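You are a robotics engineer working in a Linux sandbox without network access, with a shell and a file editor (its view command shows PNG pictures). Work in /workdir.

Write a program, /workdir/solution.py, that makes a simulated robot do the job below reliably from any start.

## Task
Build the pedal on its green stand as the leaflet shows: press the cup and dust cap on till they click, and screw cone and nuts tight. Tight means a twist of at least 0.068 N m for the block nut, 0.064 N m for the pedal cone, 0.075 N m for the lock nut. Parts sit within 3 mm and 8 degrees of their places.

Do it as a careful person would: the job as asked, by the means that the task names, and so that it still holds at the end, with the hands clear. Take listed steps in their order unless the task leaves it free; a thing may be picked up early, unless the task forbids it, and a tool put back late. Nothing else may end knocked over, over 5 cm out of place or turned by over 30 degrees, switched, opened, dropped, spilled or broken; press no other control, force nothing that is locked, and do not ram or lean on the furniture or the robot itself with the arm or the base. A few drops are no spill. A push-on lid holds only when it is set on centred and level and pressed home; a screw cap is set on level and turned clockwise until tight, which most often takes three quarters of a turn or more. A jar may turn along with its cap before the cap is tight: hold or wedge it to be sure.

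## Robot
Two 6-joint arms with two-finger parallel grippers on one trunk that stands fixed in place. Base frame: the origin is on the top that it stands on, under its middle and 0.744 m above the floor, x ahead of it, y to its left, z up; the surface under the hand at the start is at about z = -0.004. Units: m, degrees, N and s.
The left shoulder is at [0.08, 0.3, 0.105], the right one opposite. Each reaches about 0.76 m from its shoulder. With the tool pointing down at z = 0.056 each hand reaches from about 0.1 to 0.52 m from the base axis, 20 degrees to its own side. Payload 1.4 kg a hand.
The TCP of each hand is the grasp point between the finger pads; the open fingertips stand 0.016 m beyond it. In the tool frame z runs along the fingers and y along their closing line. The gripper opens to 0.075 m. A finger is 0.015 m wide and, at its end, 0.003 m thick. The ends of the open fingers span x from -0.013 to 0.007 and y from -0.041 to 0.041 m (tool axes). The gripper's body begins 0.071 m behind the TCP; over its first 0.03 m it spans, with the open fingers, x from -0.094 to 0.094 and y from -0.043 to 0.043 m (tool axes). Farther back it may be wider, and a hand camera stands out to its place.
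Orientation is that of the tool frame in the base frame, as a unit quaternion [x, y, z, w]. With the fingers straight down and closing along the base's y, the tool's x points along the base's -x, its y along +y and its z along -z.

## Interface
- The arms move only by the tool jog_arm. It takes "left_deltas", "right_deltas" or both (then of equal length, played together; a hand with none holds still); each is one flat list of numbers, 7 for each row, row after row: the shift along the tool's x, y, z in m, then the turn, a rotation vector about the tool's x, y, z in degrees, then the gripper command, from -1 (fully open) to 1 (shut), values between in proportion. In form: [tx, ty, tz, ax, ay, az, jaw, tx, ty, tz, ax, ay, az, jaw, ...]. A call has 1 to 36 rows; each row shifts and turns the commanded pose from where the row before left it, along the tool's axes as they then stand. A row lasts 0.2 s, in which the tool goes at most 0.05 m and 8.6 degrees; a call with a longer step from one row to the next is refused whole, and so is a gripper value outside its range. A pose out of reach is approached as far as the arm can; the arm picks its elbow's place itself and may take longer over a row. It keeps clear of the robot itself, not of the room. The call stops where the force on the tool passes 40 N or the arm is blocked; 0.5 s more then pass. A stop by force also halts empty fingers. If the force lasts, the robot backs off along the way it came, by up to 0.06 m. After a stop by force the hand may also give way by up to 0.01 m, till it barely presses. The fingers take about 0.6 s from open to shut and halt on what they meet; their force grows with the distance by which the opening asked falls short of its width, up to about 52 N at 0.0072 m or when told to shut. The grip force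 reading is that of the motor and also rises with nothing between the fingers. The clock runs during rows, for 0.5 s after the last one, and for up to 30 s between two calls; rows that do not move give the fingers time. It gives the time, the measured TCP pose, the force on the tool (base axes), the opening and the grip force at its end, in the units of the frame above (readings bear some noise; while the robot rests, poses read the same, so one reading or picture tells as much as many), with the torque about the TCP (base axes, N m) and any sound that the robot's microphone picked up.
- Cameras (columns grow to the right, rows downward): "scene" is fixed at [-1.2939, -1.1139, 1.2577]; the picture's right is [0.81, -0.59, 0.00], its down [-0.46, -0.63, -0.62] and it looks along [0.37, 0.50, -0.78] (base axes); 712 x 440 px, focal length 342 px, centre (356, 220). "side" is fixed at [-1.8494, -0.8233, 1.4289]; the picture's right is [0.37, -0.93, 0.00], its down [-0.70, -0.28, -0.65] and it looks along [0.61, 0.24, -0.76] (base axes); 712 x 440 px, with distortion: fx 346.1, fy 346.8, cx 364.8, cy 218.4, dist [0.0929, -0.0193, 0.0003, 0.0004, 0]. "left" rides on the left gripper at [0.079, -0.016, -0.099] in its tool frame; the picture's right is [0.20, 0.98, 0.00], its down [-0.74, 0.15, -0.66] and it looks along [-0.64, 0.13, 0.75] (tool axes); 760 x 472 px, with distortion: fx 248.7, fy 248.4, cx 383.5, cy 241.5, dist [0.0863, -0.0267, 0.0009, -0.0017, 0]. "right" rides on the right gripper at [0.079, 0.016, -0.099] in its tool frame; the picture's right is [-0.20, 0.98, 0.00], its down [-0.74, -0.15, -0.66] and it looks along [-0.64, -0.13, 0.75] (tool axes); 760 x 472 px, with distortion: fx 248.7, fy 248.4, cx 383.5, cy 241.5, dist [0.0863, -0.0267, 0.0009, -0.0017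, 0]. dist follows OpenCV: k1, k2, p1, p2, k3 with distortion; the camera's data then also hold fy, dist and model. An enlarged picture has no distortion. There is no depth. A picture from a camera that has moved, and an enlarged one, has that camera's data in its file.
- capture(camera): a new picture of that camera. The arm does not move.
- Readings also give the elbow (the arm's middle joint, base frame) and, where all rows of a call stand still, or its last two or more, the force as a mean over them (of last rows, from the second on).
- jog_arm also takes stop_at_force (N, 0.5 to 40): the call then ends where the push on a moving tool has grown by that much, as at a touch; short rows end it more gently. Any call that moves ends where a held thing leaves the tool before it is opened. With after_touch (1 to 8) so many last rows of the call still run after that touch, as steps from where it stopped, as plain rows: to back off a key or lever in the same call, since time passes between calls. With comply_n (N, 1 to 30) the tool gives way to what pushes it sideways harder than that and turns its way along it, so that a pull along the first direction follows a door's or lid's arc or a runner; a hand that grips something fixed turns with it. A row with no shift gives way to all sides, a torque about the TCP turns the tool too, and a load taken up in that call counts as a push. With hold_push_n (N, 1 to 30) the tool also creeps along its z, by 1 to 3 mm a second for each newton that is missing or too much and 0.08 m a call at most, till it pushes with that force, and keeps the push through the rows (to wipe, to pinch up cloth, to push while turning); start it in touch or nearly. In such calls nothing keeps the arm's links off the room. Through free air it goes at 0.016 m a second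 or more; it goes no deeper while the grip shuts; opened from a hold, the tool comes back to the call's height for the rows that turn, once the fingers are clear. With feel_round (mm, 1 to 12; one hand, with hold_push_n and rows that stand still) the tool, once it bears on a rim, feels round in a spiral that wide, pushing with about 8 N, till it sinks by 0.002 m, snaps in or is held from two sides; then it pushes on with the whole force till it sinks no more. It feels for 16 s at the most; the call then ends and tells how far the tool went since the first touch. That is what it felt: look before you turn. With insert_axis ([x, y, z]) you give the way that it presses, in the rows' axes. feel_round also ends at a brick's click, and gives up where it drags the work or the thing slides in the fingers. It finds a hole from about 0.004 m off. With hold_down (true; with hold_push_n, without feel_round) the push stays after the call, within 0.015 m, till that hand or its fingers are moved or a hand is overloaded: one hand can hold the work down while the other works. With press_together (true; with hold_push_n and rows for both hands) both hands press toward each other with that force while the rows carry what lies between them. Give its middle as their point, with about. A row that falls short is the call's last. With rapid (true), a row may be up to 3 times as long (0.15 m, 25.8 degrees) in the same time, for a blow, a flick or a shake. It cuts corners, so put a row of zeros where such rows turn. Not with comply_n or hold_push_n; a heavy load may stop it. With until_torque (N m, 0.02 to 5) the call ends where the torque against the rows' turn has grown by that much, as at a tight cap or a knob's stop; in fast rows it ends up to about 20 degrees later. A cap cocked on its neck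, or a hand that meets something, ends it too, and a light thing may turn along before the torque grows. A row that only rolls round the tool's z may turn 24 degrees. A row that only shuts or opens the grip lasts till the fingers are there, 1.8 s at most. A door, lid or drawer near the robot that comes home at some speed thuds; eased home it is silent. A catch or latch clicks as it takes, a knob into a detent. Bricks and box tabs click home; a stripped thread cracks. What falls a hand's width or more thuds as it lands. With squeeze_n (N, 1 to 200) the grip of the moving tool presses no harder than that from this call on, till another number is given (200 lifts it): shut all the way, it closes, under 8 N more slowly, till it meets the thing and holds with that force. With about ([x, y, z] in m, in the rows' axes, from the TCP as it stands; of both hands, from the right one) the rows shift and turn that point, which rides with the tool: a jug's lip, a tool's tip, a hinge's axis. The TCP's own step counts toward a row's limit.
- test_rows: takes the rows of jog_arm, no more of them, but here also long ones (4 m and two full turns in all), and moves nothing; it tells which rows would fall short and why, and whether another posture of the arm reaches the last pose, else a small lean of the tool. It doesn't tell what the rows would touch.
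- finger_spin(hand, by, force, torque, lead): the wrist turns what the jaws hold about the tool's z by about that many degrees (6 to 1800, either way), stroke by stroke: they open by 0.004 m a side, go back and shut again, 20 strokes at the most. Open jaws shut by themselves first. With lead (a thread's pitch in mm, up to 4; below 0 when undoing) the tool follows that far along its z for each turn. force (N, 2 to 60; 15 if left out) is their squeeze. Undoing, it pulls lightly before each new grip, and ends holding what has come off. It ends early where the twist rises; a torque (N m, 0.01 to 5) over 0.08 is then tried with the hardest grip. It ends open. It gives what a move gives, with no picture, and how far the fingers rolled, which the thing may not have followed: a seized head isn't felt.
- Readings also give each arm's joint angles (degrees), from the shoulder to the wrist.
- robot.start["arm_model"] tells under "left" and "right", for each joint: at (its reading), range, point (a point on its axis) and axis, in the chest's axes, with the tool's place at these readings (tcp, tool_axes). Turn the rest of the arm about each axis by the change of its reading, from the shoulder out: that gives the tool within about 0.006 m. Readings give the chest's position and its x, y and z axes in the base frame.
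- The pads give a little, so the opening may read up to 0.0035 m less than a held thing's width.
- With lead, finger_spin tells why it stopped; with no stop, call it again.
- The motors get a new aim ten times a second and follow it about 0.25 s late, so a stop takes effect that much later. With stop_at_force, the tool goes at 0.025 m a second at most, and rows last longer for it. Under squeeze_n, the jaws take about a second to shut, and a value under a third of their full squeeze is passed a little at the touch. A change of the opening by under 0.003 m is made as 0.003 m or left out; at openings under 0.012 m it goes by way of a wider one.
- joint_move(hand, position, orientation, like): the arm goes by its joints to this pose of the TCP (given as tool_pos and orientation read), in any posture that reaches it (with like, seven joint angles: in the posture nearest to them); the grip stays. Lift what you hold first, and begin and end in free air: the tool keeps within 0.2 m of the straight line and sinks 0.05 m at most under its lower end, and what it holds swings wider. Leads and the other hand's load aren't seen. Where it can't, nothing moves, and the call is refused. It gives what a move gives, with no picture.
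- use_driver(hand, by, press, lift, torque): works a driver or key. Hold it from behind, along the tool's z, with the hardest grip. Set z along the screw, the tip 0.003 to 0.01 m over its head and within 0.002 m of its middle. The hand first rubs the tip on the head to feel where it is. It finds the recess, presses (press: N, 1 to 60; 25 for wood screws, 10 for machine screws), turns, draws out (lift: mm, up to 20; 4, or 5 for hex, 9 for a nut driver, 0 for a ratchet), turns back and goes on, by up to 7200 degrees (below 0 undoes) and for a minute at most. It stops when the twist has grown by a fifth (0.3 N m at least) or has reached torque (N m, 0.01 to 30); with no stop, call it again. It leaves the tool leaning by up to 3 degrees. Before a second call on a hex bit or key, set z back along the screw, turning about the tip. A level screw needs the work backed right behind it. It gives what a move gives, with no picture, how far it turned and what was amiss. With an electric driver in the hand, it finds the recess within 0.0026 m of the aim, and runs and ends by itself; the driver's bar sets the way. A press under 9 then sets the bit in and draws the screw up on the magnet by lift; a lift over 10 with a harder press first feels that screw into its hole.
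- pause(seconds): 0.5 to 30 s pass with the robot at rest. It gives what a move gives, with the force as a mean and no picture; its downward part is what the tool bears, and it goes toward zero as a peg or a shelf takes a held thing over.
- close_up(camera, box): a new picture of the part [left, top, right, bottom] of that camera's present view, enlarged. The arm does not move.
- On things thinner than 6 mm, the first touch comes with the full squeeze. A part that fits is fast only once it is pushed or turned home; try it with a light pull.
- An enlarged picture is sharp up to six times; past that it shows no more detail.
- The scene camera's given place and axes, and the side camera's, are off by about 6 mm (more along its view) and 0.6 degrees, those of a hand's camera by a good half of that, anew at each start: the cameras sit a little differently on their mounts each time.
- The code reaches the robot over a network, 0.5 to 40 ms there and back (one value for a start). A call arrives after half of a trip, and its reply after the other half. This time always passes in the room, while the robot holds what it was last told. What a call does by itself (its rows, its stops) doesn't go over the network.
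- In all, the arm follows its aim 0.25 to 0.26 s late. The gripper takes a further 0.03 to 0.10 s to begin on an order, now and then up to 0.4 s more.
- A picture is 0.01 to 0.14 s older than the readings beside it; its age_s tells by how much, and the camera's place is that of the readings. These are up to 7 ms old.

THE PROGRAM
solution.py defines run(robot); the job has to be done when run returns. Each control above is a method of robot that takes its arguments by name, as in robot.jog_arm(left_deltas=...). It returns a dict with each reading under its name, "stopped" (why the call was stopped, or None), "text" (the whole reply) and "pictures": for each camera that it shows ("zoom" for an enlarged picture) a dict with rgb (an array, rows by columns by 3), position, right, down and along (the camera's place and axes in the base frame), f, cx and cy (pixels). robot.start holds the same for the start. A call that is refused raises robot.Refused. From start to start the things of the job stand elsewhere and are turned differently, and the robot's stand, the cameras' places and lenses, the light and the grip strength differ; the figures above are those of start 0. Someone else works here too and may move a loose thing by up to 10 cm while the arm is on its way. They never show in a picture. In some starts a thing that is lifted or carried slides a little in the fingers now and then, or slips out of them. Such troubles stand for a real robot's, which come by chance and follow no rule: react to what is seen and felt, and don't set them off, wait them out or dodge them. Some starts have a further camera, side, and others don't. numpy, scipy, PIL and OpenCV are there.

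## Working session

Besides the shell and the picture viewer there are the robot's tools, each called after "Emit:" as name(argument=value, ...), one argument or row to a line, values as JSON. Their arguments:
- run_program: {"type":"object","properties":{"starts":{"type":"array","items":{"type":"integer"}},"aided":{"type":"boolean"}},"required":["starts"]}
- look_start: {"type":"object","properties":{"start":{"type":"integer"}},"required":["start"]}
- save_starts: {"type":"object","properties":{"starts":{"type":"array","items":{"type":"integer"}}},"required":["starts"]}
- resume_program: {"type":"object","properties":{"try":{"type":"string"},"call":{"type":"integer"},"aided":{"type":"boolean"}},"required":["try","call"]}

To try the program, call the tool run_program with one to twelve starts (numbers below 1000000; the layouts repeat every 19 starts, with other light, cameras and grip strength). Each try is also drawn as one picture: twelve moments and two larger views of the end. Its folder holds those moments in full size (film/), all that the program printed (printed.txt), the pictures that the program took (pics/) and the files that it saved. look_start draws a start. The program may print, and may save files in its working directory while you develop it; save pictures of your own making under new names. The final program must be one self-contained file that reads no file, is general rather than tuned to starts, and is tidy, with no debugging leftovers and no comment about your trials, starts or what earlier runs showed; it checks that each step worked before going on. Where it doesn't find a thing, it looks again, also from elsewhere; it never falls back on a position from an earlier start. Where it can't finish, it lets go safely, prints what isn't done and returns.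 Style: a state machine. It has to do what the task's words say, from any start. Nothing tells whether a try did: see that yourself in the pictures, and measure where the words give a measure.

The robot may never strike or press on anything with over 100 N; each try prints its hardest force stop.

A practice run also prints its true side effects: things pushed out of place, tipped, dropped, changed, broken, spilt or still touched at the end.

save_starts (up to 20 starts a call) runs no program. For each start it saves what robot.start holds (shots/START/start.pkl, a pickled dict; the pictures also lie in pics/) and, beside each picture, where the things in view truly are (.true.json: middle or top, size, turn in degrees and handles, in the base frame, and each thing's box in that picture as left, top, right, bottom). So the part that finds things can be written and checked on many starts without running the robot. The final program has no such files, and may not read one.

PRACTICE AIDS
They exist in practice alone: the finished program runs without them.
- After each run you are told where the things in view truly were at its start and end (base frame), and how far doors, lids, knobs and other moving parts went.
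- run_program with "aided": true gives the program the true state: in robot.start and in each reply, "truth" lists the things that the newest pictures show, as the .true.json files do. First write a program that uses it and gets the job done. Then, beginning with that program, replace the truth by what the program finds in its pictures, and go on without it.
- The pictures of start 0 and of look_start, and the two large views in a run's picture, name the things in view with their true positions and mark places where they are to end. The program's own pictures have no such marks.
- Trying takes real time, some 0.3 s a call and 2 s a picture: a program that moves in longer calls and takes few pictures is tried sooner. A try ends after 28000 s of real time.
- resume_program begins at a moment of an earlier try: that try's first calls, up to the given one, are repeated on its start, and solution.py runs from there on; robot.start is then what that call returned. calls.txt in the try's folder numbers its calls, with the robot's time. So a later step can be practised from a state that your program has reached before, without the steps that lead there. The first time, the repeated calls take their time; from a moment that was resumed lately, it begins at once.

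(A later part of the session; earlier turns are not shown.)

```bash
cd /workdir; cat src/n_job.py; cat src/f_arm.py
```

```text
from m_search import *


# ---------------------------------------------------------------- the state machine

class State(enum.Enum):
    SET_UP = enum.auto()
    DECIDE = enum.auto()
    FIND = enum.auto()
    PICK = enum.auto()
    PUT_ON = enum.auto()
    REGRIP = enum.auto()
    CHECK = enum.auto()
    FIX = enum.auto()
    STRAIGHTEN = enum.auto()
    NEXT_STEP = enum.auto()
    RECOVER = enum.auto()
    FINISH = enum.auto()
    DONE = enum.auto()


class Job:
    """Works through the leaflet. Each state is the method of its name: it gives the next state or raises a Setback."""
    PATIENCE = 14  # setbacks in one step
    MOST_GRIPS = 9  # of one part

    def __init__(self, robot):
        self.troubles = Setback, robot.Refused, ValueError, cv2.error
        self.cell = Cell(robot)
        self.planner, gauge = Planner(self.cell), Gauge(self.cell)
        self.handler, self.fixer = Handler(self.cell, gauge), Fixer(self.cell, gauge, self.planner)
        self.finder = Finder(self.cell)
        self.steps = list(STEPS)
        self.part = None
        self.calibrated = False
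        self.grips = self.reseatings = 0

    def run(self):
        state = State.SET_UP
        state = getattr(self, "first", state)  # DEV
        while state is not State.DONE:
            try:
                watch(self, state)  # DEV
                state = getattr(self, state.name.lower())()
            except self.troubles as trouble:
                watch(self, state, trouble)  # DEV
                print(f"{state.name}: {trouble}")
                self.cell.setbacks += 1
                self.planner.daring |= isinstance(trouble, Impasse)
                state = State.RECOVER if self.cell.setbacks < self.PATIENCE else State.FINISH

    @property
    def step(self):
        return self.steps[0]

    def set_up(self):
        for arm in self.cell.arms:
            if not self.cell.raise_arm(arm):
                print(f"The {arm.side} arm is caught on something.")
                return State.FINISH
        self.cell.find_board()
        for arm in self.cell.arms:
            self.cell.calibrate(arm)
            self.cell.park(arm)
        self.calibrated, self.cell.setbacks = True, 0
        return State.DECIDE

    def candidates(self):
        return [part for part in self.cell.parts
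                if part.kind is self.step.kind and part.step in (None, self.step) and part.frame is not None]

    def decide(self):
        self.part = next((part for part in self.candidates() if part.holder or part.step), None)
        if self.part:
            return State.PUT_ON if self.part.holder else State.CHECK
        return State.FIND if self.finder.missing(self.step.kind) else State.PICK

    def find(self):
        for part in self.finder.missing():
            if part.kind is self.step.kind and part.last_seen is not None \
                    and norm(part.last_seen[:2] - self.step.frame()[:2, 3]) < 12 * MM:
                part.build_in(self.step, min(part.last_seen[2], self.step.mouths[0] * MM), 0)
                if self.handler.locate_built(part):
                    return State.DECIDE
                part.lose()
        self.finder.search([self.cell.peg(step)[:3, 3] if part.last_seen is None else part.last_seen
                            for step, part in zip(STEPS, self.cell.parts) if part.frame is None])
        if self.finder.missing(self.step.kind):
            self.cell.setbacks += self.PATIENCE // 2 - 1
            raise Setback(f"the {self.step.kind.name} is nowhere to be seen")
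        return State.PICK

    def pick(self):
        parts = [self.part] if self.part else self.candidates()
        for part in parts:
            self.cell.ground(part)
        self.part, descent = self.planner.fetching(parts, self.planner.building(parts[0], self.step))
        if descent is None:
            for part in parts:
                if not part.step:
                    part.lose()
            raise Impasse(f"no arm can take the {self.step.kind.name}")
        self.handler.pick(self.part, descent)
        self.grips += 1
        return State.PUT_ON

    def put_on(self):
        descent = self.planner.delivering(self.part, self.step)
        if descent is None:
            return State.REGRIP if self.grips < self.MOST_GRIPS else State.FINISH
        self.cell.hush()
        self.handler.put_on(self.part, self.step, descent)
        return State.CHECK

    def regrip(self):
        part, arm, held = self.part, self.part.holder, grip_of(self.part)
        building = self.planner.building(part, self.step)
        meeting = self.planner.handing(arm, part, held, building) if self.cell.setbacks % 4 < 3 else None
        descent = None
        if not meeting:
            descent = self.planner.setting_down(arm, part, held, building) or self.planner.setting_down(arm, part, held)
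        if not (meeting or descent):  # the other hand may hold it anyhow, to hand it back in a better grip
            anyhow = [(arm.twin, grip) for grip in grips(part.kind.bands, Planner.LEANS + Planner.ODD_LEANS)]
            meeting, descent = self.planner.handing(arm, part, held, anyhow), self.planner.putting_away(part)
        if not (meeting or descent):
            raise Impasse(f"the {part.kind.name} cannot be regripped")
        self.grips += 1
        if meeting:
            self.handler.hand_over(part, *meeting)
            return State.PUT_ON
        self.handler.set_down(part, descent)
        self.planner.daring = False
        return State.PICK

    def check(self):
        part = self.part
        if self.handler.locate_built(part):
            if not self.handler.sits_well(part) and self.reseatings < 2:
                self.reseatings += 1
                return State.PICK
        elif part.kind is not CAGE or self.cell.heard("thud"):  # the cup may well hide the cage
            part.lose()
            raise Setback(f"the {part.kind.name} is not on the pedal")
        return State.FIX if self.step.fixing else State.NEXT_STEP

    def fix(self):
        getattr(self.fixer, self.step.fixing)(self.part)
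        self.cell.follow_stand()
        return State.STRAIGHTEN if self.step.kind is NUT else State.NEXT_STEP

    def straighten(self):
        """Makes sure that the fingers have not brushed the tread block under a nut askew."""
        block = next(part for part in self.cell.parts if part.kind is BLOCK and part.step.x == self.step.x)
        seen = any(self.fixer.look_at(self.handler.look_down(self.part), block) for _ in range(3))
        if not seen or self.handler.sits_well(block):
            return State.NEXT_STEP
        self.reseatings += 1
        if self.reseatings > 4:
            print("Not done: a tread block is not square to the pedal.")
            return State.NEXT_STEP
        self.fixer.straighten(block)
        return State.STRAIGHTEN

    def next_step(self):
        step = self.steps.pop(0)
        self.part.frame = step.frame(yaw=0 if step.kind is PLATE else heading(self.part.frame[:3, 0]))
        self.cell.setbacks = self.grips = self.reseatings = 0
        self.planner.daring = False
        print(f"The {step.kind.name} is in place.")
        return State.DECIDE if self.steps else State.FINISH

    def free(self, arm):
        """Takes stock of what an arm holds, opens it if that is nothing, and backs it out of any tight place."""
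        arm.rest()
        if arm.part and not arm.holds(arm.part.band.width * MM):
            arm.part.lose()
        if not arm.part and arm.opening < arm.width + 2 * MM:
            arm.let_go(min(arm.width + 8 * MM, arm.WIDEST))
        arm.back_out()

    def recover(self):
        if not self.calibrated:
            return State.SET_UP
        for arm in sorted(self.cell.arms, key=lambda arm: arm.part is not None):
            self.free(arm)
        if self.cell.setbacks % 3 == 2 or self.part and self.part.step is self.step and self.step.fixing:
            self.cell.follow_stand()
        return State.DECIDE

    def put_away(self, arm):
        descent = arm.part and self.planner.putting_away(arm.part)
        if descent:
            self.handler.set_down(arm.part, descent)

    def finish(self):
        actions = (self.free, self.put_away, self.free, self.cell.park) if self.calibrated else ()
        for action, arm in itertools.product(actions, self.cell.arms):
            try:
                action(arm)
            except self.troubles as trouble:
                print(f"FINISH: {trouble}")
        print("Not done: " + ", ".join(step.kind.name for step in self.steps) if self.steps else "The pedal is built.")
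        return State.DONE


def run(robot):
    Job(robot).run()
def watch(*a): pass  # DEV
from e_kin import *


# ---------------------------------------------------------------- one arm

class Setback(Exception):
    """A step that did not work out and may be tried again."""


class Impasse(Setback):
    """A step for which no plan was found."""


class Arm:
    """Moves one arm to true poses, in spite of its friction and of the flaws in its readings."""
    WIDEST = 75 * MM
    HIGH = np.array([0, -20, 80, 85, 90, 0]) * DEG
    PARKED = np.array([18, -20, 80, 85, 90, 0]) * DEG
    STEP_SCATTER = np.array([0.12, 0.25, 0.25, 0.15, 0.15, 0.15]) * DEG
    SLACK = spread(0.7 * MM, 0.12 * DEG)
    STIFFNESS = np.array([80, 80, 80, 10, 10, 10])
    LIMIT_MARGIN = 2 * DEG
    MOST_LAG = 3.5 * DEG
    ROW_DECIMALS = 4  # the robot rounds each row to so many; the remainder is carried over to the next

    def __init__(self, robot, side):
        self.robot, self.side = robot, side
        self.outward = 1 if side == "left" else -1
        self.told = self.drawn = self.real = Linkage(robot.start, side)
        self.sightings = []
        self.slack = np.zeros(6)
        self.remainder = np.zeros(6)
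        self.travelled = 0.0
        self.lag = np.outer([-1, 1], [0.35, 0.6, 0.8, 0.9, 0.65, 0.65]) * DEG
        self.opening = self.WIDEST
        self.part = self.twin = self.way_out = None
        self.sounds = []
        self._take(robot.start)
        self.aim, self.adrift = self.angles, True
        self.lens = robot.start["pictures"][side]
        self.told_eye = apply(inverse(self.hand), self.lens["position"])
        axes = Rotation.from_matrix(np.transpose([self.lens[k] for k in ("right", "down", "along")])).as_matrix()
        self.mount = pose(np.array([79, -16 * self.outward, -99]) * MM, self.hand[:3, :3].T @ axes)
        self.links = [Shape(50).lathe([(radius, -radius), (radius, norm(link) / MM + radius)])
                      for radius, link in zip(LINK_RADII, np.diff(self.told.points[1:5], axis=0))]

    def _take(self, reply):
        self.reply = reply
        self.angles = self.told.read(reply, self.side)
        self.width = reply[self.side + "_gripper_width"]
        self.sounds += [str(reply["heard"])] if reply.get("heard") else []

    # where it is

    @property
    def hand(self):
        return nudged(self.real.forward(self.angles), self.slack)

    @property
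    def foot(self):
        return self.real.points[0]

    def reach(self, hand, seed=None):
        """The motor angles for a true pose of the hand, or None."""
        if seed is None:
            seed = np.array([0, 20, 85, 45, 90, 0]) * DEG
            wrist = apply(hand, np.array([-44, 0, -166]) * MM)
            seed[0] = wrap(heading(self.real.forward(seed)[:3, 3] - self.foot) - heading(wrist - self.foot))
            seed[5] = -heading(self.real.forward(seed)[:3, :3].T @ hand[:3, 0])
        angles = self.real.solve(nudged(hand, -self.slack), seed)
        return angles if self.real.margin(angles) > self.LIMIT_MARGIN else None

    def hand_bodies(self, hand, width, camera=CAMERA_ROOM):
        fingers = [(shape, hand @ pose(EY * side * width / 2)) for side, shape in FINGERS.items()]
        return [*fingers, (PALM, hand), (camera, hand @ self.mount)]

    def load(self, hand):
        return [(self.part.shape, hand @ self.part.frame)] if self.part else []

    def link_bodies(self, angles, linkage=None):
        points = (linkage or self.real).chain(angles)[1]
        return [(shape, pose(a, upright(b - a))) for shape, a, b in zip(self.links, points[1:], points[2:])]

    def bodies(self, angles=None):
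        hand, angles = (self.hand, self.angles) if angles is None else (self.real.forward(angles), angles)
        return self.hand_bodies(hand, self.width) + self.link_bodies(angles) + self.load(hand)

    def told_gap(self, angles, twin_angles, enough):
        """The gap between the arms as the robot itself reckons it. It cuts short any move that would close this gap."""
        return clearance(*(arm.hand_bodies(arm.told.forward(at), 0)[2:] + arm.link_bodies(at, arm.told)
                           for arm, at in ((self, angles), (self.twin, twin_angles))), enough)

    def allowed_beside(self, angles, twin_postures):
        return all(self.told_gap(angles, twin_angles, 11 * MM) >= 11 * MM for twin_angles in twin_postures)

    def learn(self, angles, camera, information):
        """Takes in where the camera truly is at these motor angles; information is that of its pose."""
        to_hand = lever((camera @ inverse(self.mount))[:3, 3] - camera[:3, 3])
        covariance = to_hand @ np.linalg.inv(information + np.eye(6)) @ to_hand.T + self.SLACK
        self.sightings.append((angles, camera, covariance))
        self.recalibrate()

    def recalibrate(self):
        self.real = self.drawn.calibrated([(angles, camera @ inverse(self.mount), covariance)
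                                           for angles, camera, covariance in self.sightings])
        self.slack = np.zeros(6)

    # moving

    def steps(self, path):
        """The shifts and turns, in the tool's axes, that take the commanded pose along the motor angles of path."""
        frames = [self.told.forward(angles) for angles in (self.aim, *path)]
        twists = [difference(inverse(a) @ b, HERE) for a, b in itertools.pairwise(frames)]
        return np.array(twists) / np.repeat([1, DEG], 3)

    def allows(self, path):
        """Whether the robot would follow the path without giving way to its own body."""
        steps = self.steps(path[::-1][::len(path) // 36 + 1][::-1])
        rows = np.c_[steps, np.zeros(len(steps))].ravel().tolist()
        text = self.robot.test_rows(**{self.side + "_deltas": rows})["text"]  # DEV
        if "every row" not in text: trace("  !! test_rows", text[-200:], path[-1] / DEG)  # DEV
        return "would meet" not in text  # DEV
        return "would meet" not in self.robot.test_rows(**{self.side + "_deltas": rows})["text"]

    def command(self, aims, openings=None, **options):
        """Sends the motors through aims, a row or more for each. Tells why the call stopped early, if it did."""
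        rows = []
        for aim, opening in zip(aims, [self.opening] * len(aims) if openings is None else openings):
            aim = np.clip(aim, self.told.limits[:, 0] + 0.5 * DEG, self.told.limits[:, 1] - 0.5 * DEG)
            for count in itertools.count(1):
                steps = self.steps(np.linspace(self.aim, aim, count + 1)[1:])
                if (np.linalg.norm(steps.reshape(-1, 2, 3), axis=2) < (48 * MM, 8.3)).all():
                    break
            jaw = np.clip(1 - 2 * opening / self.WIDEST, -1, 1)
            for step in steps:
                rows.append([*(step + self.remainder).round(self.ROW_DECIMALS), jaw])
                self.remainder += step - rows[-1][:6]
            self.travelled += sweep(aim - self.aim) + 0.1 * MM
            self.aim, self.opening = aim, opening
        for first in range(0, len(rows), 36):
            deltas = {self.side + "_deltas": np.ravel(rows[first:first + 36]).tolist()}
            self._take(self.robot.jog_arm(**deltas, **options))
            if self.reply["stopped"]:
                self.twin._take(self.reply)
                for arm in (self, self.twin):
                    arm.aim, arm.adrift = arm.angles, True
                return self.reply["stopped"]
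        return None

    def leading(self, path):
        """Aims that lead each joint along path by the lag that its friction causes, and each joint's last way."""
        aims, way = [], np.zeros(6)
        for before, angles in zip([self.angles, *path], path):
            way = np.clip(way + (angles - before) / (0.04 * DEG), -1, 1)
            aims.append(angles + (self.lag[0] * (1 - way) + self.lag[1] * (1 + way)) / 2)
        return aims, way

    def drive(self, path, free=True, push=0.0):
        """Goes through the motor angles of path, bearing down with push; in free air it learns the joints' lag."""
        aims, way = self.leading(path)
        aims = [aim - push * self.real.jacobian(aim)[1][2] / self.STIFFNESS for aim in aims]
        brisk = sweep(path[-1] - [self.angles, *path][-2]) > 15 * MM
        stopped = self.command(aims + aims[-1:] * (3 if brisk and free else 1))
        if stopped:
            raise Setback(f"the {self.side} arm was stopped: {stopped}")
        if free and np.abs(self.aim - self.angles).max() > self.MOST_LAG:
            self.rest()
            if np.abs(self.aim - self.angles).max() > self.MOST_LAG:
                trace("  short", self.aim / DEG, self.angles / DEG)  # DEV
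                self.aim, self.adrift = self.angles, True
                raise Setback(f"the {self.side} arm has fallen short")
        lag = self.aim - self.angles
        for joint in np.nonzero(free & (np.abs(way) == 1) & (np.abs(lag) < 2.2 * DEG))[0]:
            row = int(way[joint] > 0)
            self.lag[row, joint] += np.clip(0.2 * (lag[joint] - self.lag[row, joint]), -0.07 * DEG, 0.07 * DEG)

    def line(self, start, end, seed, pace):
        """Motor angles that take the hand straight from start to end by pace a row, or None."""
        twist, path = difference(end, start), []
        count = int(max(norm(twist[:3]), 0.15 * norm(twist[3:])) / pace) + 1
        for k in range(1, count + 1):
            path.append(self.reach(nudged(start, twist * k / count), path[-1] if path else seed))
            if path[-1] is None:
                return None
        return path

    def glide(self, hand, pace=10 * MM, free=True):
        path = self.line(self.hand, hand, self.angles, pace)
        if path is None or free and sweep(path[-1] - self.angles) > 25 * MM and not self.allows(path):
            raise Setback(f"the {self.side} arm cannot reach")
        self.drive(path, free)

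    def nudge(self, hand, point, weights, free=True):
        """One small move toward a pose, by those joints that spoil least with their scatter at the point."""
        carry = weights @ lever(point - self.hand[:3, 3])
        error, effects = carry @ difference(hand, self.hand), carry @ self.real.jacobian(self.angles)[1]
        choices = []
        for used in itertools.product((0, 1), repeat=6):
            columns = effects * used
            step = np.linalg.solve(columns.T @ columns + 1e-5 * np.eye(6), columns.T @ error)
            if any(used):
                choices.append((norm(columns @ step - error) ** 2 + norm(columns * self.STEP_SCATTER) ** 2, step))
        self.drive([self.angles + min(choices, key=lambda choice: choice[0])[1]], free)

    def miss(self, hand, point, weights):
        return norm(weights @ lever(point - self.hand[:3, 3]) @ difference(hand, self.hand))

    def settle(self, hand, point, weights, tolerance, tries=6):
        for _ in range(tries):
            if self.miss(hand, point, weights) < tolerance:
                break
            self.nudge(hand, point, weights)

    def rest(self):
        self._take(self.robot.pause(seconds=0.5))

    def let_go(self, opening):
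        """Eases the joints, so that the hand does not spring aside, and opens the fingers."""
        eased = self.leading([self.angles])[0][0]
        self.command([eased] * 3, [self.opening, opening, opening])

    def back_out(self):
        """Leaves a tight place along the straight way by which the hand came in."""
        if self.way_out:
            way, end = self.way_out
            lengths = np.arange((end - self.hand[:3, 3]) @ way, 0, -4 * MM)
            path = next(filter(None, (self.line(self.hand, shifted(self.hand, length * way), self.angles, 8 * MM)
                                      for length in lengths)), None)
            if path:
                self.drive(path, free=False)
            self.way_out = None

    def take_bearings(self):
        """In free air, makes the robot's commanded pose agree with the aim that is kept here."""
        if self.adrift:
            frame = self.told.forward(self.aim)
            with contextlib.suppress(self.robot.Refused):
                self._take(self.robot.joint_move(hand=self.side, position=frame[:3, 3].tolist(),
                                                 orientation=Rotation.from_matrix(frame[:3, :3]).as_quat().tolist(),
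                                                 like=np.insert(self.aim / DEG, 2, 0).tolist()))
                self.adrift = False

    def set_opening(self, opening, **options):
        if opening != self.opening or options:
            self.command([self.aim] * 2, [opening] * 2, **options)

    def holds(self, width):
        return -4 * MM < self.width - width < 0.16 * width + 0.5 * MM

    # seeing

    def camera(self, hand=None, blockers=()):
        hand = self.hand if hand is None else hand
        return Camera(self.lens, hand @ self.mount, [*self.hand_bodies(hand, self.width)[:3], *blockers])

    def faces(self, points):
        camera = self.camera()
        return camera.inside(camera.project(points)).any() and norm(points.mean(axis=0) - camera.eye) < 0.33

    def _picture(self, points, border):
        if points is None:
            return self.robot.capture(camera=self.side)["pictures"][self.side]
        camera = self.camera()
        pixels = np.clip(camera.project(points), 0, camera.size)
        low, high = pixels.min(axis=0), pixels.max(axis=0)
        size = camera.size * np.clip(((high - low + 2 * border) / camera.size).max(), 1 / 6, 0.7)
        corner = np.clip((low + high - size) / 2, 0, camera.size - size)
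        box = [int(v) for v in (*corner, *(corner + size))]
        return self.robot.close_up(camera=self.side, box=box)["pictures"]["zoom"]

    def look(self, points=None, blockers=(), border=12):
        """A picture with the arm at rest, enlarged around the points if any are given."""
        for _ in range(3):
            picture = self._picture(points, border)
            if norm(apply(self.told.forward(self.angles), self.told_eye) - picture["position"]) < 0.6 * MM:
                break
            trace("   crept", (apply(self.told.forward(self.angles), self.told_eye) - picture["position"]) / MM)  # DEV
            self.rest()
        camera = self.camera(blockers=blockers)
        return View(picture, camera.frame, camera.blockers)
```

```bash
cd /workdir; cat src/k_skill.py; sed -n 55,130p src/j_plan.py
```

```text
from j_plan import *


# ---------------------------------------------------------------- handling parts

AT_PART = np.diag([1, 1, 1, 0.02, 0.02, 0.02])
CLICKS = "click", "snap"


class Handler:
    """Picks parts up, regrips them and threads them on, guided by both hand cameras."""

    def __init__(self, cell, gauge):
        self.cell, self.gauge = cell, gauge

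    def shows(self, arm, part):
        """Whether a part shows about where it is thought to be; a loose one may also lie nearer or farther."""
        spins = [HERE] if part.holder else part.kind.spins(10 * DEG)
        if self.gauge.inspect(arm, part, spins):
            return True
        part.doubt = part.doubt + (slip(part, 2) if part.holder else resting_doubt(part.kind, part.frame, 7 * MM))
        self.gauge.loosen(arm, 2)
        nearer = 0.15 * part.kind.height * unit(apply(inverse(part.place), arm.camera().eye) - part.shape.middle)
        shares = (0,) if part.holder or part.step else (0, -1, 1)
        return self.gauge.inspect(arm, part, [shifted(spin, share * nearer) for share in shares for spin in spins])

    def keep_track(self, part, descent):
        """Makes sure, once a part is in view, that it is so near to its planned place that the descent holds good."""
        camera = descent.arm.camera()
        if camera.inside(camera.project(apply(part.place, part.shape.corners))).mean() < 0.4:
            return
        if not self.shows(descent.arm, part):
            if not (part.holder or part.step):
                part.lose()
            raise Setback(f"the {part.kind.name} is not where it was")
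        moved = difference(descent.hand_at(part), descent.hand)
        if not part.holder and norm(moved / np.repeat([15 * MM, 18 * DEG], 3)) > 1:
            raise Setback(f"the {part.kind.name} has moved")

    def take(self, part, descent):
        """Comes up to a part in stages, with a look after each, and closes the fingers on it."""
        arm, way = descent.arm, descent.way
        arm.set_opening(descent.opening if part.holder else arm.WIDEST)
        self.cell.enter(descent)
        self.gauge.loosen(arm, 3 if part.holder else 0)
        clear = (apply(descent.place, part.shape.corners) @ way).max() - (apply(descent.hand, TIP_CORNERS) @ way).min()
        for gap, tolerance in ((clear + 8 * MM, 2 * MM), (2 * MM, 1.5 * MM)):
            self.keep_track(part, descent)
            arm.set_opening(descent.opening)
            goal = descent.hand_at(part)
            goal = shifted(goal, min(gap, (arm.hand - goal)[:3, 3] @ way) * way)
            arm.glide(goal)
            arm.settle(goal, apply(goal, PAD), AT_PART, tolerance)
        for attempt in range(4):
            self.gauge.inspect(arm, part)
            goal = descent.hand_at(part)
            miss = arm.miss(goal, apply(goal, PAD), AT_PART)
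            if attempt == 3 or miss < 0.8 * MM:
                break
            arm.settle(goal, apply(goal, PAD), AT_PART, 0.6 * MM)
        if miss > 5 * MM:
            raise Setback(f"the fingers do not get to the {part.kind.name}")
        part.frame = skewed(part, part.frame, descent.skew)
        self.grasp(arm, part, descent.grip)

    def grasp(self, arm, part, grip):
        frame = inverse(arm.hand) @ part.place
        arm.set_opening(0, squeeze_n=part.kind.squeeze)
        trace("  grasp", arm.side, difference(frame, grip.frame) / np.repeat([MM, DEG], 3), "width", arm.width, grip.width, arm.reply[arm.side + "_grip_force"])  # DEV
        if not arm.holds(grip.width):
            raise Setback(f"the fingers missed the {part.kind.name}")
        frame = shifted(frame, -EY * apply(frame, apply(inverse(grip.frame), PAD))[1])
        part.pass_to(arm, upright_grip(part.kind, Grip(frame, grip.band)).frame)
        part.band, part.doubt = grip.band, slip(part, 1.0)

    def check_hold(self, arm):
        """Makes sure that the fingers still hold their part, and looks how it sits in them."""
        part = arm.part
        if not arm.holds(part.band.width * MM):
            raise Setback(f"the {part.kind.name} has left the fingers")
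        if not part.kind.reversible and self.gauge.upended(arm):
            part.pass_to(arm, part.frame @ turned_over(part.kind))
            part.doubt = slip(part, 2.0)
            self.gauge.inspect(arm, part)
            raise Setback(f"the {part.kind.name} is the other way up")
        part.doubt = part.doubt + slip(part, 1.0)
        seen = self.gauge.inspect(arm, part)  # DEV
        trace("  hold", seen, arm.width, part.frame[:3, 3] / MM, part.frame[:3, 2].round(3)); return  # DEV
        self.gauge.inspect(arm, part)

    def pick(self, part, descent):
        arm = descent.arm
        self.cell.make_room(descent)
        self.take(part, descent)
        arm.glide(shifted(arm.hand, 14 * MM * EZ), 4 * MM, free=False)
        arm.back_out()
        self.check_hold(arm)

    def hand_over(self, part, angles, descent):
        giver, taker = part.holder, descent.arm
        self.cell.park(taker, [angles])
        self.cell.travel(giver, angles)
        self.check_hold(giver)
        self.take(part, descent)
        retreat = parting_way(giver.hand, taker.hand)
        giver.way_out = retreat, giver.hand[:3, 3] + 30 * MM * retreat
        giver.let_go(giver.width + 14 * MM)
        giver.back_out()
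        taker.back_out()
        self.check_hold(taker)

    def set_down(self, part, descent):
        arm, planned = descent.arm, part.frame
        self.cell.make_room(descent)
        self.cell.enter(descent)
        self.check_hold(arm)
        hand = descent.hand @ planned @ inverse(part.frame)
        arm.glide(shifted(hand, 8 * MM * EZ))
        arm.glide(shifted(hand, -2.5 * MM * EZ), 2 * MM, free=False)
        part.pass_to(None, descent.place)
        part.doubt = resting_doubt(part.kind, part.frame, 5 * MM)
        arm.let_go(arm.width + 8 * MM)
        arm.set_opening(descent.opening)
        arm.back_out()

    # threading on

    def post_watcher(self, arm, places, shunned):
        """Brings the other arm to see a part at the first of its places from aside, but from no shunned spot."""
        watcher, middle = arm.twin, places[0][:3, 3]
        hands = [place @ inverse(arm.part.frame) for place in places]
        sight = unit((hands[0] @ arm.mount)[:2, 3] - middle[:2])
        stations = [angles for angles in map(arm.reach, hands) if angles is not None]
        worker = [body for angles in stations for body in arm.bodies(angles)[:7]]

        def cost(offsets, postures):
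            distance, away = np.linalg.norm(offsets, axis=1), np.linalg.norm(postures - watcher.angles, axis=1)
            return (5 * distance + 2.5 * (np.abs(unit(offsets[:, :2]) @ sight) - 0.35) ** 2
                    + 2 * (offsets[:, 2] / distance - 0.35) ** 2 + 0.05 * away
                    + sum(unit(offsets) @ unit(spot - middle) > np.cos(16 * DEG) for spot in shunned))

        def full_cost(angles):
            camera = watcher.camera(watcher.real.forward(angles), self.cell.things()[2:] + worker[:7])
            points = visible_edges([(arm.part.shape, places[0])], camera.eye)[0]
            shown = camera.sees(points[points[:, 2] < middle[2] + 30 * MM]).mean()
            return cost(camera.eye[None] - middle, angles[None])[0] - 1.6 * min(shown, 0.55)

        watcher.set_opening(watcher.WIDEST)
        points = middle + np.array([(0, 0, -16), (14, 0, 0), (-14, 0, 0), (0, 14, 0), (0, -14, 0), (0, 0, 20)]) * MM
        postures = self.cell.viewpoints(watcher, points, cost, self.cell.furniture + worker[2:7], also=worker)
        postures = (angles for angles in postures if watcher.allowed_beside(angles, stations))
        self.cell.go_to_any(watcher, sorted(itertools.islice(postures, 40), key=full_cost)[self.cell.setbacks:])

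    def measure(self, arm, sliding=0.25):
        arm.part.doubt = arm.part.doubt + slip(arm.part, sliding)
        return self.gauge.measure(arm.part, self.cell.arms)

    def hand_for(self, descent, place):
        """The hand's pose that has the held part at place, turned no more from the planned one than is needed."""
        part, planned = descent.arm.part, descent.hand[:3, :3]
        hand = place @ inverse(part.frame)
        if part.kind.swivels:
            axes = rotation(0.5 * rotation_vector(hand[:3, :3] @ planned.T) * (1, 1, 0)) @ planned
            return pose(place[:3, 3] - axes @ part.frame[:3, 3], axes)
        if part.kind.keyed:
            return hand
        return turned(hand, EZ * wrap(heading(planned[:, 1]) - heading(hand[:3, 1])), place[:3, 3])

    def line_up(self, descent, place, weights, tolerance):
        """Brings the held part to a place in free air until the cameras see it there."""
        arm = descent.arm
        for attempt in range(8):
            goal = self.hand_for(descent, place)
            if norm(arm.part.place[:3, 3] - place[:3, 3]) > 4 * MM:
                arm.glide(goal, 5 * MM)
            arm.settle(goal, place[:3, 3], weights, 0.8 * tolerance)
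            self.measure(arm)
            if arm.miss(self.hand_for(descent, place), place[:3, 3], weights) < tolerance * (1 + 0.15 * attempt):
                break

    def thread_on(self, descent, mouth, gaps):
        """Gets the held part past a mouth. The elbow alone makes the last move, so that it runs true."""
        arm, part = descent.arm, descent.arm.part
        hand, jacobian = arm.real.jacobian(arm.angles)
        way = lever(part.place[:3, 3] - hand[:3, 3]) @ jacobian[:, 2]
        lean = 0.006 if part.kind.swivels else 0.015
        weights = np.diag([1, 1, 0.3, lean, lean, 0.03 if part.kind is PLATE else 0.006])
        weights[:2, 2] = -way[:2] / way[2]
        for gap in gaps:
            self.line_up(descent, nudged(mouth, way * gap / way[2]), weights, max(0.18 * gap, 0.45 * MM))
        arm.drive([arm.angles + np.eye(6)[2] * (mouth[2, 3] - 4 * MM - part.place[2, 3]) / way[2]], free=False)
        for attempt in range(5):
            trace("  entering")  # DEV
            seen, off = self.measure(arm, 0.6), part.place[:3, 3] - mouth[:3, 3]
            if seen and off[2] < -2 * MM and norm(off[:2]) < (4 * MM if part.kind in (BARREL, CAP) else 2.5 * MM):
                return True
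            if attempt < 4:
                place = shifted(mouth, -4 * MM * EZ - 0.4 * MM * attempt * unit(off * (1, 1, 0)))
                arm.nudge(self.hand_for(descent, place), place[:3, 3], AT_PART, free=False)
        arm.glide(shifted(arm.hand, (mouth[2, 3] + 4 * MM - part.place[2, 3]) * EZ), 4 * MM, free=False)
        self.measure(arm, 1.0)
        return False

    def lower(self, descent, place):
        """Slides the held part down in stages, each of which presses only lightly on whatever stops it."""
        arm, part = descent.arm, descent.arm.part
        for stage in itertools.count():
            goal = shifted(place, max(0.0, part.place[2, 3] - place[2, 3] - min(8 + 6 * stage, 20) * MM) * EZ)
            arm.glide(self.hand_for(descent, goal), 4 * MM, free=False)
            if goal[2, 3] == place[2, 3] or part.place[2, 3] > goal[2, 3] + 4 * MM:
                return

    def put_on(self, part, step, descent):
        """Threads the held part on, slides it down as far as it goes and lets go of it."""
        arm, planned = descent.arm, part.frame
        self.cell.make_room(descent)
        self.cell.enter(descent)
        self.check_hold(arm)
        if norm(difference(part.frame, planned) / np.repeat([2.5 * MM, 9 * DEG], 3)) > 1 + part.kind.height / (40 * MM):
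            raise Setback(f"the {part.kind.name} has slid in the fingers")
        entrance, shunned = step.frame((step.mouths[-1] + 3) * MM, descent.yaw), []
        while len(shunned) < 3:
            self.post_watcher(arm, [entrance, descent.place, part.place], shunned)
            if any(arm.twin in self.measure(arm) for _ in range(2)):
                break
            trace("  REPOST")  # DEV
            shunned.append(arm.twin.camera().eye)
        for height in np.array(step.mouths) * MM:
            mouth, gaps = step.frame(height, descent.yaw), np.array([8, 2.5]) * MM
            if height < step.mouths[0] * MM:
                self.lower(descent, shifted(mouth, 3 * MM * EZ))
                gaps = [1.5 * MM]
            if not any(self.thread_on(descent, mouth, stages) for stages in (gaps, gaps[-1:], gaps[-1:])):
                raise Setback(f"the {part.kind.name} does not go on")
            trace("  entered True")  # DEV
        for attempt in range(6):
            self.lower(descent, shifted(descent.place, min(attempt, 2) * 0.8 * MM * level(2.4 * attempt) - 1 * MM * EZ))
            self.measure(arm, 0.6)
            if part.place[2, 3] < descent.place[2, 3] + 2.5 * MM:
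                break
        off = part.place[:3, 3] - descent.place[:3, 3]
        if off[2] > max(4 * MM, (step.mouths[-1] * MM - descent.place[2, 3]) / 2) or norm(off[:2]) > 9 * MM:
            raise Setback(f"the {part.kind.name} does not slide down")
        self.gauge.teach(arm)
        part.build_in(step, part.place[2, 3], heading(part.place[:3, 0]))
        arm.let_go(arm.width + 8 * MM)
        arm.back_out()

    # checking

    def find_on_pedal(self, part, heights, arms):
        """Looks for a part at each of the heights on its rod or spindle in turn, and tells whether it shows."""
        yaw = heading(part.frame[:3, 0])
        for height in heights:
            part.frame = part.step.frame(height, yaw)
            part.doubt = spread(np.array([0.6, 0.6, 0.7 if part.kind is CAGE else 2]) * MM, np.array([2, 2, 5]) * DEG)
            if self.gauge.measure(part, arms, part.kind.spins(10 * DEG) if part.kind is not PLATE else [HERE]) \
                    and part.frame[2, 3] > (part.step.seat - 3) * MM:
                return True
        part.frame = part.step.frame(heights[0], yaw)
        return False

    def look_down(self, part):
        """Brings a camera to where it looks steeply down on a part, from a side chosen by chance. Gives its arm."""
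        def cost(offsets, _):
            too_steep = unit(offsets)[:, 2] > np.cos(16 * DEG)  # to tell the part's height
            return np.linalg.norm(offsets - best, axis=1) + 0.1 * too_steep

        points = part.frame[:3, 3] + np.array([(15, 0, 0), (-15, 0, 0), (0, 15, 0), (0, -15, 0), (0, 0, 25)]) * MM
        best = 0.15 * EZ + 0.07 * level(self.cell.random.uniform(0, 2 * np.pi))
        for arm in sorted(self.cell.arms, key=lambda arm: norm(arm.foot)):
            self.cell.park(arm.twin)
            arm.set_opening(arm.WIDEST)
            if self.cell.go_to_any(arm, self.cell.viewpoints(arm, points, cost, self.cell.furniture)):
                return arm
        raise Setback(f"no camera gets a view of the {part.kind.name}")

    def locate_built(self, part):
        """Measures a part that has been let go of on the pedal, and tells whether it is there."""
        rest, released = part.step.rest * MM, part.frame[2, 3]
        heights = np.arange(rest, released + 2 * MM, 3 * MM) if released > rest else [released]
        trace("  released")  # DEV
        if part.kind is not CAGE and self.find_on_pedal(part, heights, self.cell.arms):
            return True
        return any(self.find_on_pedal(part, tried, [self.look_down(part)])
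                   for tried in (heights[:1], heights[:1], heights, heights))

    def sits_well(self, part):
        askew = part.kind.keyed and abs(wrap(heading(part.frame[:3, 0]), np.pi / 2)) > 5.5 * DEG
        return part.frame[2, 3] < (part.step.rest + 2.5) * MM and not askew

def grip_at(band, edge, lean, cost=0.0):
    """The grip whose fingertips reach to the height edge of a part, and lean by that angle from its axis."""
    axes = hand_axes(0, lean)
    reach = (TIP_CORNERS - PAD) @ axes[2]
    height = edge - (reach.min() if abs(lean) <= np.pi / 2 else reach.max())
    return Grip(inverse(pose((band.x * MM, 0, height) - axes @ PAD, axes)), band, cost)


def grips(bands, leans):
    for band, lean in itertools.product(bands, leans):
        edge, best = (band.lowest, 35) if abs(lean) <= 90 else (band.highest, -155)
        if edge is not None:
            grip = grip_at(band, edge * MM, lean * DEG, band.cost + abs(wrap((lean - best) * DEG)))
            yield grip.moved(pose(axes=rotation(-EZ * band.turns[0] * DEG)))


def grip_of(part):
    return Grip(part.frame, part.band)


def around(grip):
    """The opening at which the fingers pass around a part's corners."""
    return 1.1 * grip.width + 6.5 * MM


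def skewed(part, place, skew):
    return turned(place, EZ * skew, apply(place, part.shape.middle))


def variants(kind, grip):
    """The grips that hold a part just as this one does, for all that can be told."""
    turned_ones = [grip.moved(pose(axes=rotation(EZ * (grip.band.turns[0] - turn) * DEG))) for turn in grip.band.turns]
    return turned_ones + [each.moved(turned_over(kind)) for each in turned_ones if kind.reversible]


def parting_way(hand, other):
    """The way by which a hand leaves another one without sweeping its fingers sideways through what both hold."""
    way = other[:3, 2] - hand[:3, 2]
    return unit(way - hand[:3, 1] * (way @ hand[:3, 1]))


def upright_grip(kind, grip):
    """The same grip with a reversible part counted as standing the way up that suits the hand."""
    return grip.moved(turned_over(kind)) if kind.reversible and grip.frame[:3, 2] @ (0.5, 0, 1) > 0 else grip


def stretch(angles):
    """The cost of a nearly straight elbow, with which an arm is inexact and has no reach to spare."""
    return np.interp(angles[2] / DEG, (0, 32, 48, 57), (5, 1.2, 0.16, 0))


class Planner:
    """Finds grips, and poses for them, that the arms reach with room to spare."""
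    MARGIN = 4.5 * DEG
    HOVER = 22 * MM
    LEANS = (35, 27, 42, 18, 50, 60, 70, 80, 90, 8, -5, -20)
    ODD_LEANS = (-35, -50, -65, -80, -100, -115, -125, -135, -150, -165, 180, 165, 150, 135, 125, 115, 105)
    MEETING_RANGE = (0, -40, 45, -60, 35, -105), (100, 50, 150, 75, 145, 105)

    def __init__(self, cell):
        self.cell = cell
        self.postures = cell.random.uniform(*self.MEETING_RANGE, (15000, 6)) * DEG
        self.daring = False  # whether plans may use up most of that room

    def strain(self, arm, angles):
        """How awkward a posture is; after a setback also how far it is out of favour, by chance."""
        near_limit = max(0.0, 1 - arm.real.margin(angles) / (12 * DEG))
        whim = 0.15 * min(self.cell.setbacks, 3) * self.cell.random.random()
        return near_limit + stretch(angles) + 0.25 * (angles[4] - np.pi / 2) ** 2 + 0.15 * angles[5] ** 2 + whim

    def crowding(self, arm, angles, hand, opening, without=()):
        """How close a posture comes to things, or None if it is too close."""
        camera, least = (CAMERA_CASE, 2.5) if self.daring else (CAMERA_ROOM, 8)
        bodies, links = arm.hand_bodies(hand, opening, camera), arm.link_bodies(angles)
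        floor, furniture, small = self.cell.floor, self.cell.furniture, self.cell.small_things(without)
```

```bash
cd /workdir; ls -d */046* 2>/dev/null | head -20; python3 dev/pc.py 046_start265 1080-1110,1315-1330 4 0.5; cat dev/pat.py; cat dev/pc.py
```

```text
runs/046_start255
runs/046_start261
runs/046_start262
runs/046_start263
runs/046_start265
runs/046_start266
runs/046_start267
runs/046_start268
runs/046_start270
runs/046_start271
runs/046_start272
runs/046_start273
594 594
8
"""pat.py RUN: where the recoveries of a final run are (picture numbers near them)"""
import sys,glob,os,re
run=sys.argv[1]
calls=[l.split() for l in open(f'/workdir/runs/{run}/calls.txt')]
pics=sorted(int(os.path.basename(f).split('_')[0]) for f in glob.glob(f'/workdir/runs/{run}/pics/*.png'))
pics=[p for p in pics if p>0]
s=''.join({'jog_arm':'j','joint_move':'M','close_up':'z','capture':'C','pause':'p','test_rows':'t'}.get(c[3],'?') for c in calls)
idx=[i for i,c in enumerate(s) if c in 'zC']
print(len(idx),len(pics))
a,b=map(int,sys.argv[2:4])
print(''.join(c+(f'[{i+1}:{calls[i][1].split(".")[0]}]' if (i+1)%40==0 else '') for i,c in enumerate(s) if a<=i<b))
"""pc.py RUN a-b,c cols scale: montage of a final run's pictures by call number"""
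import sys,glob,cv2,numpy as np,json,os
run=sys.argv[1]; R=[tuple(map(int,(x+"-"+x).split("-")[:2])) for x in sys.argv[2].split(",")]; cols=int(sys.argv[3]); sc=float(sys.argv[4])
calls=[l.split() for l in open(f'/workdir/runs/{run}/calls.txt')]
fs=[f for n,f in sorted((int(os.path.basename(f).split('_')[0]),f) for f in glob.glob(f'/workdir/runs/{run}/pics/*.png')) if n>0]
idx=[int(c[0]) for c in calls if c[3] in('close_up','capture')]
print(len(fs),len(idx))
ims=[]
for n,f in zip(idx,fs):
    if not any(a<=n<=b for a,b in R): continue
    im=cv2.imread(f); j=json.load(open(f[:-3]+'json'))
    if j['down'][2]>0: im=im[::-1,::-1]
    im=cv2.resize(np.ascontiguousarray(im),(int(760*sc),int(472*sc)),interpolation=cv2.INTER_AREA); cv2.putText(im,str(n),(4,18),0,.6,(0,255,255),2); ims.append(im)
while len(ims)%cols: ims.append(0*ims[0])
cv2.imwrite('/workdir/pics/'+(sys.argv[5] if len(sys.argv)>5 else 'm')+'.png',np.vstack([np.hstack(ims[i:i+cols]) for i in range(0,len(ims),cols)])); print(len(ims))
```

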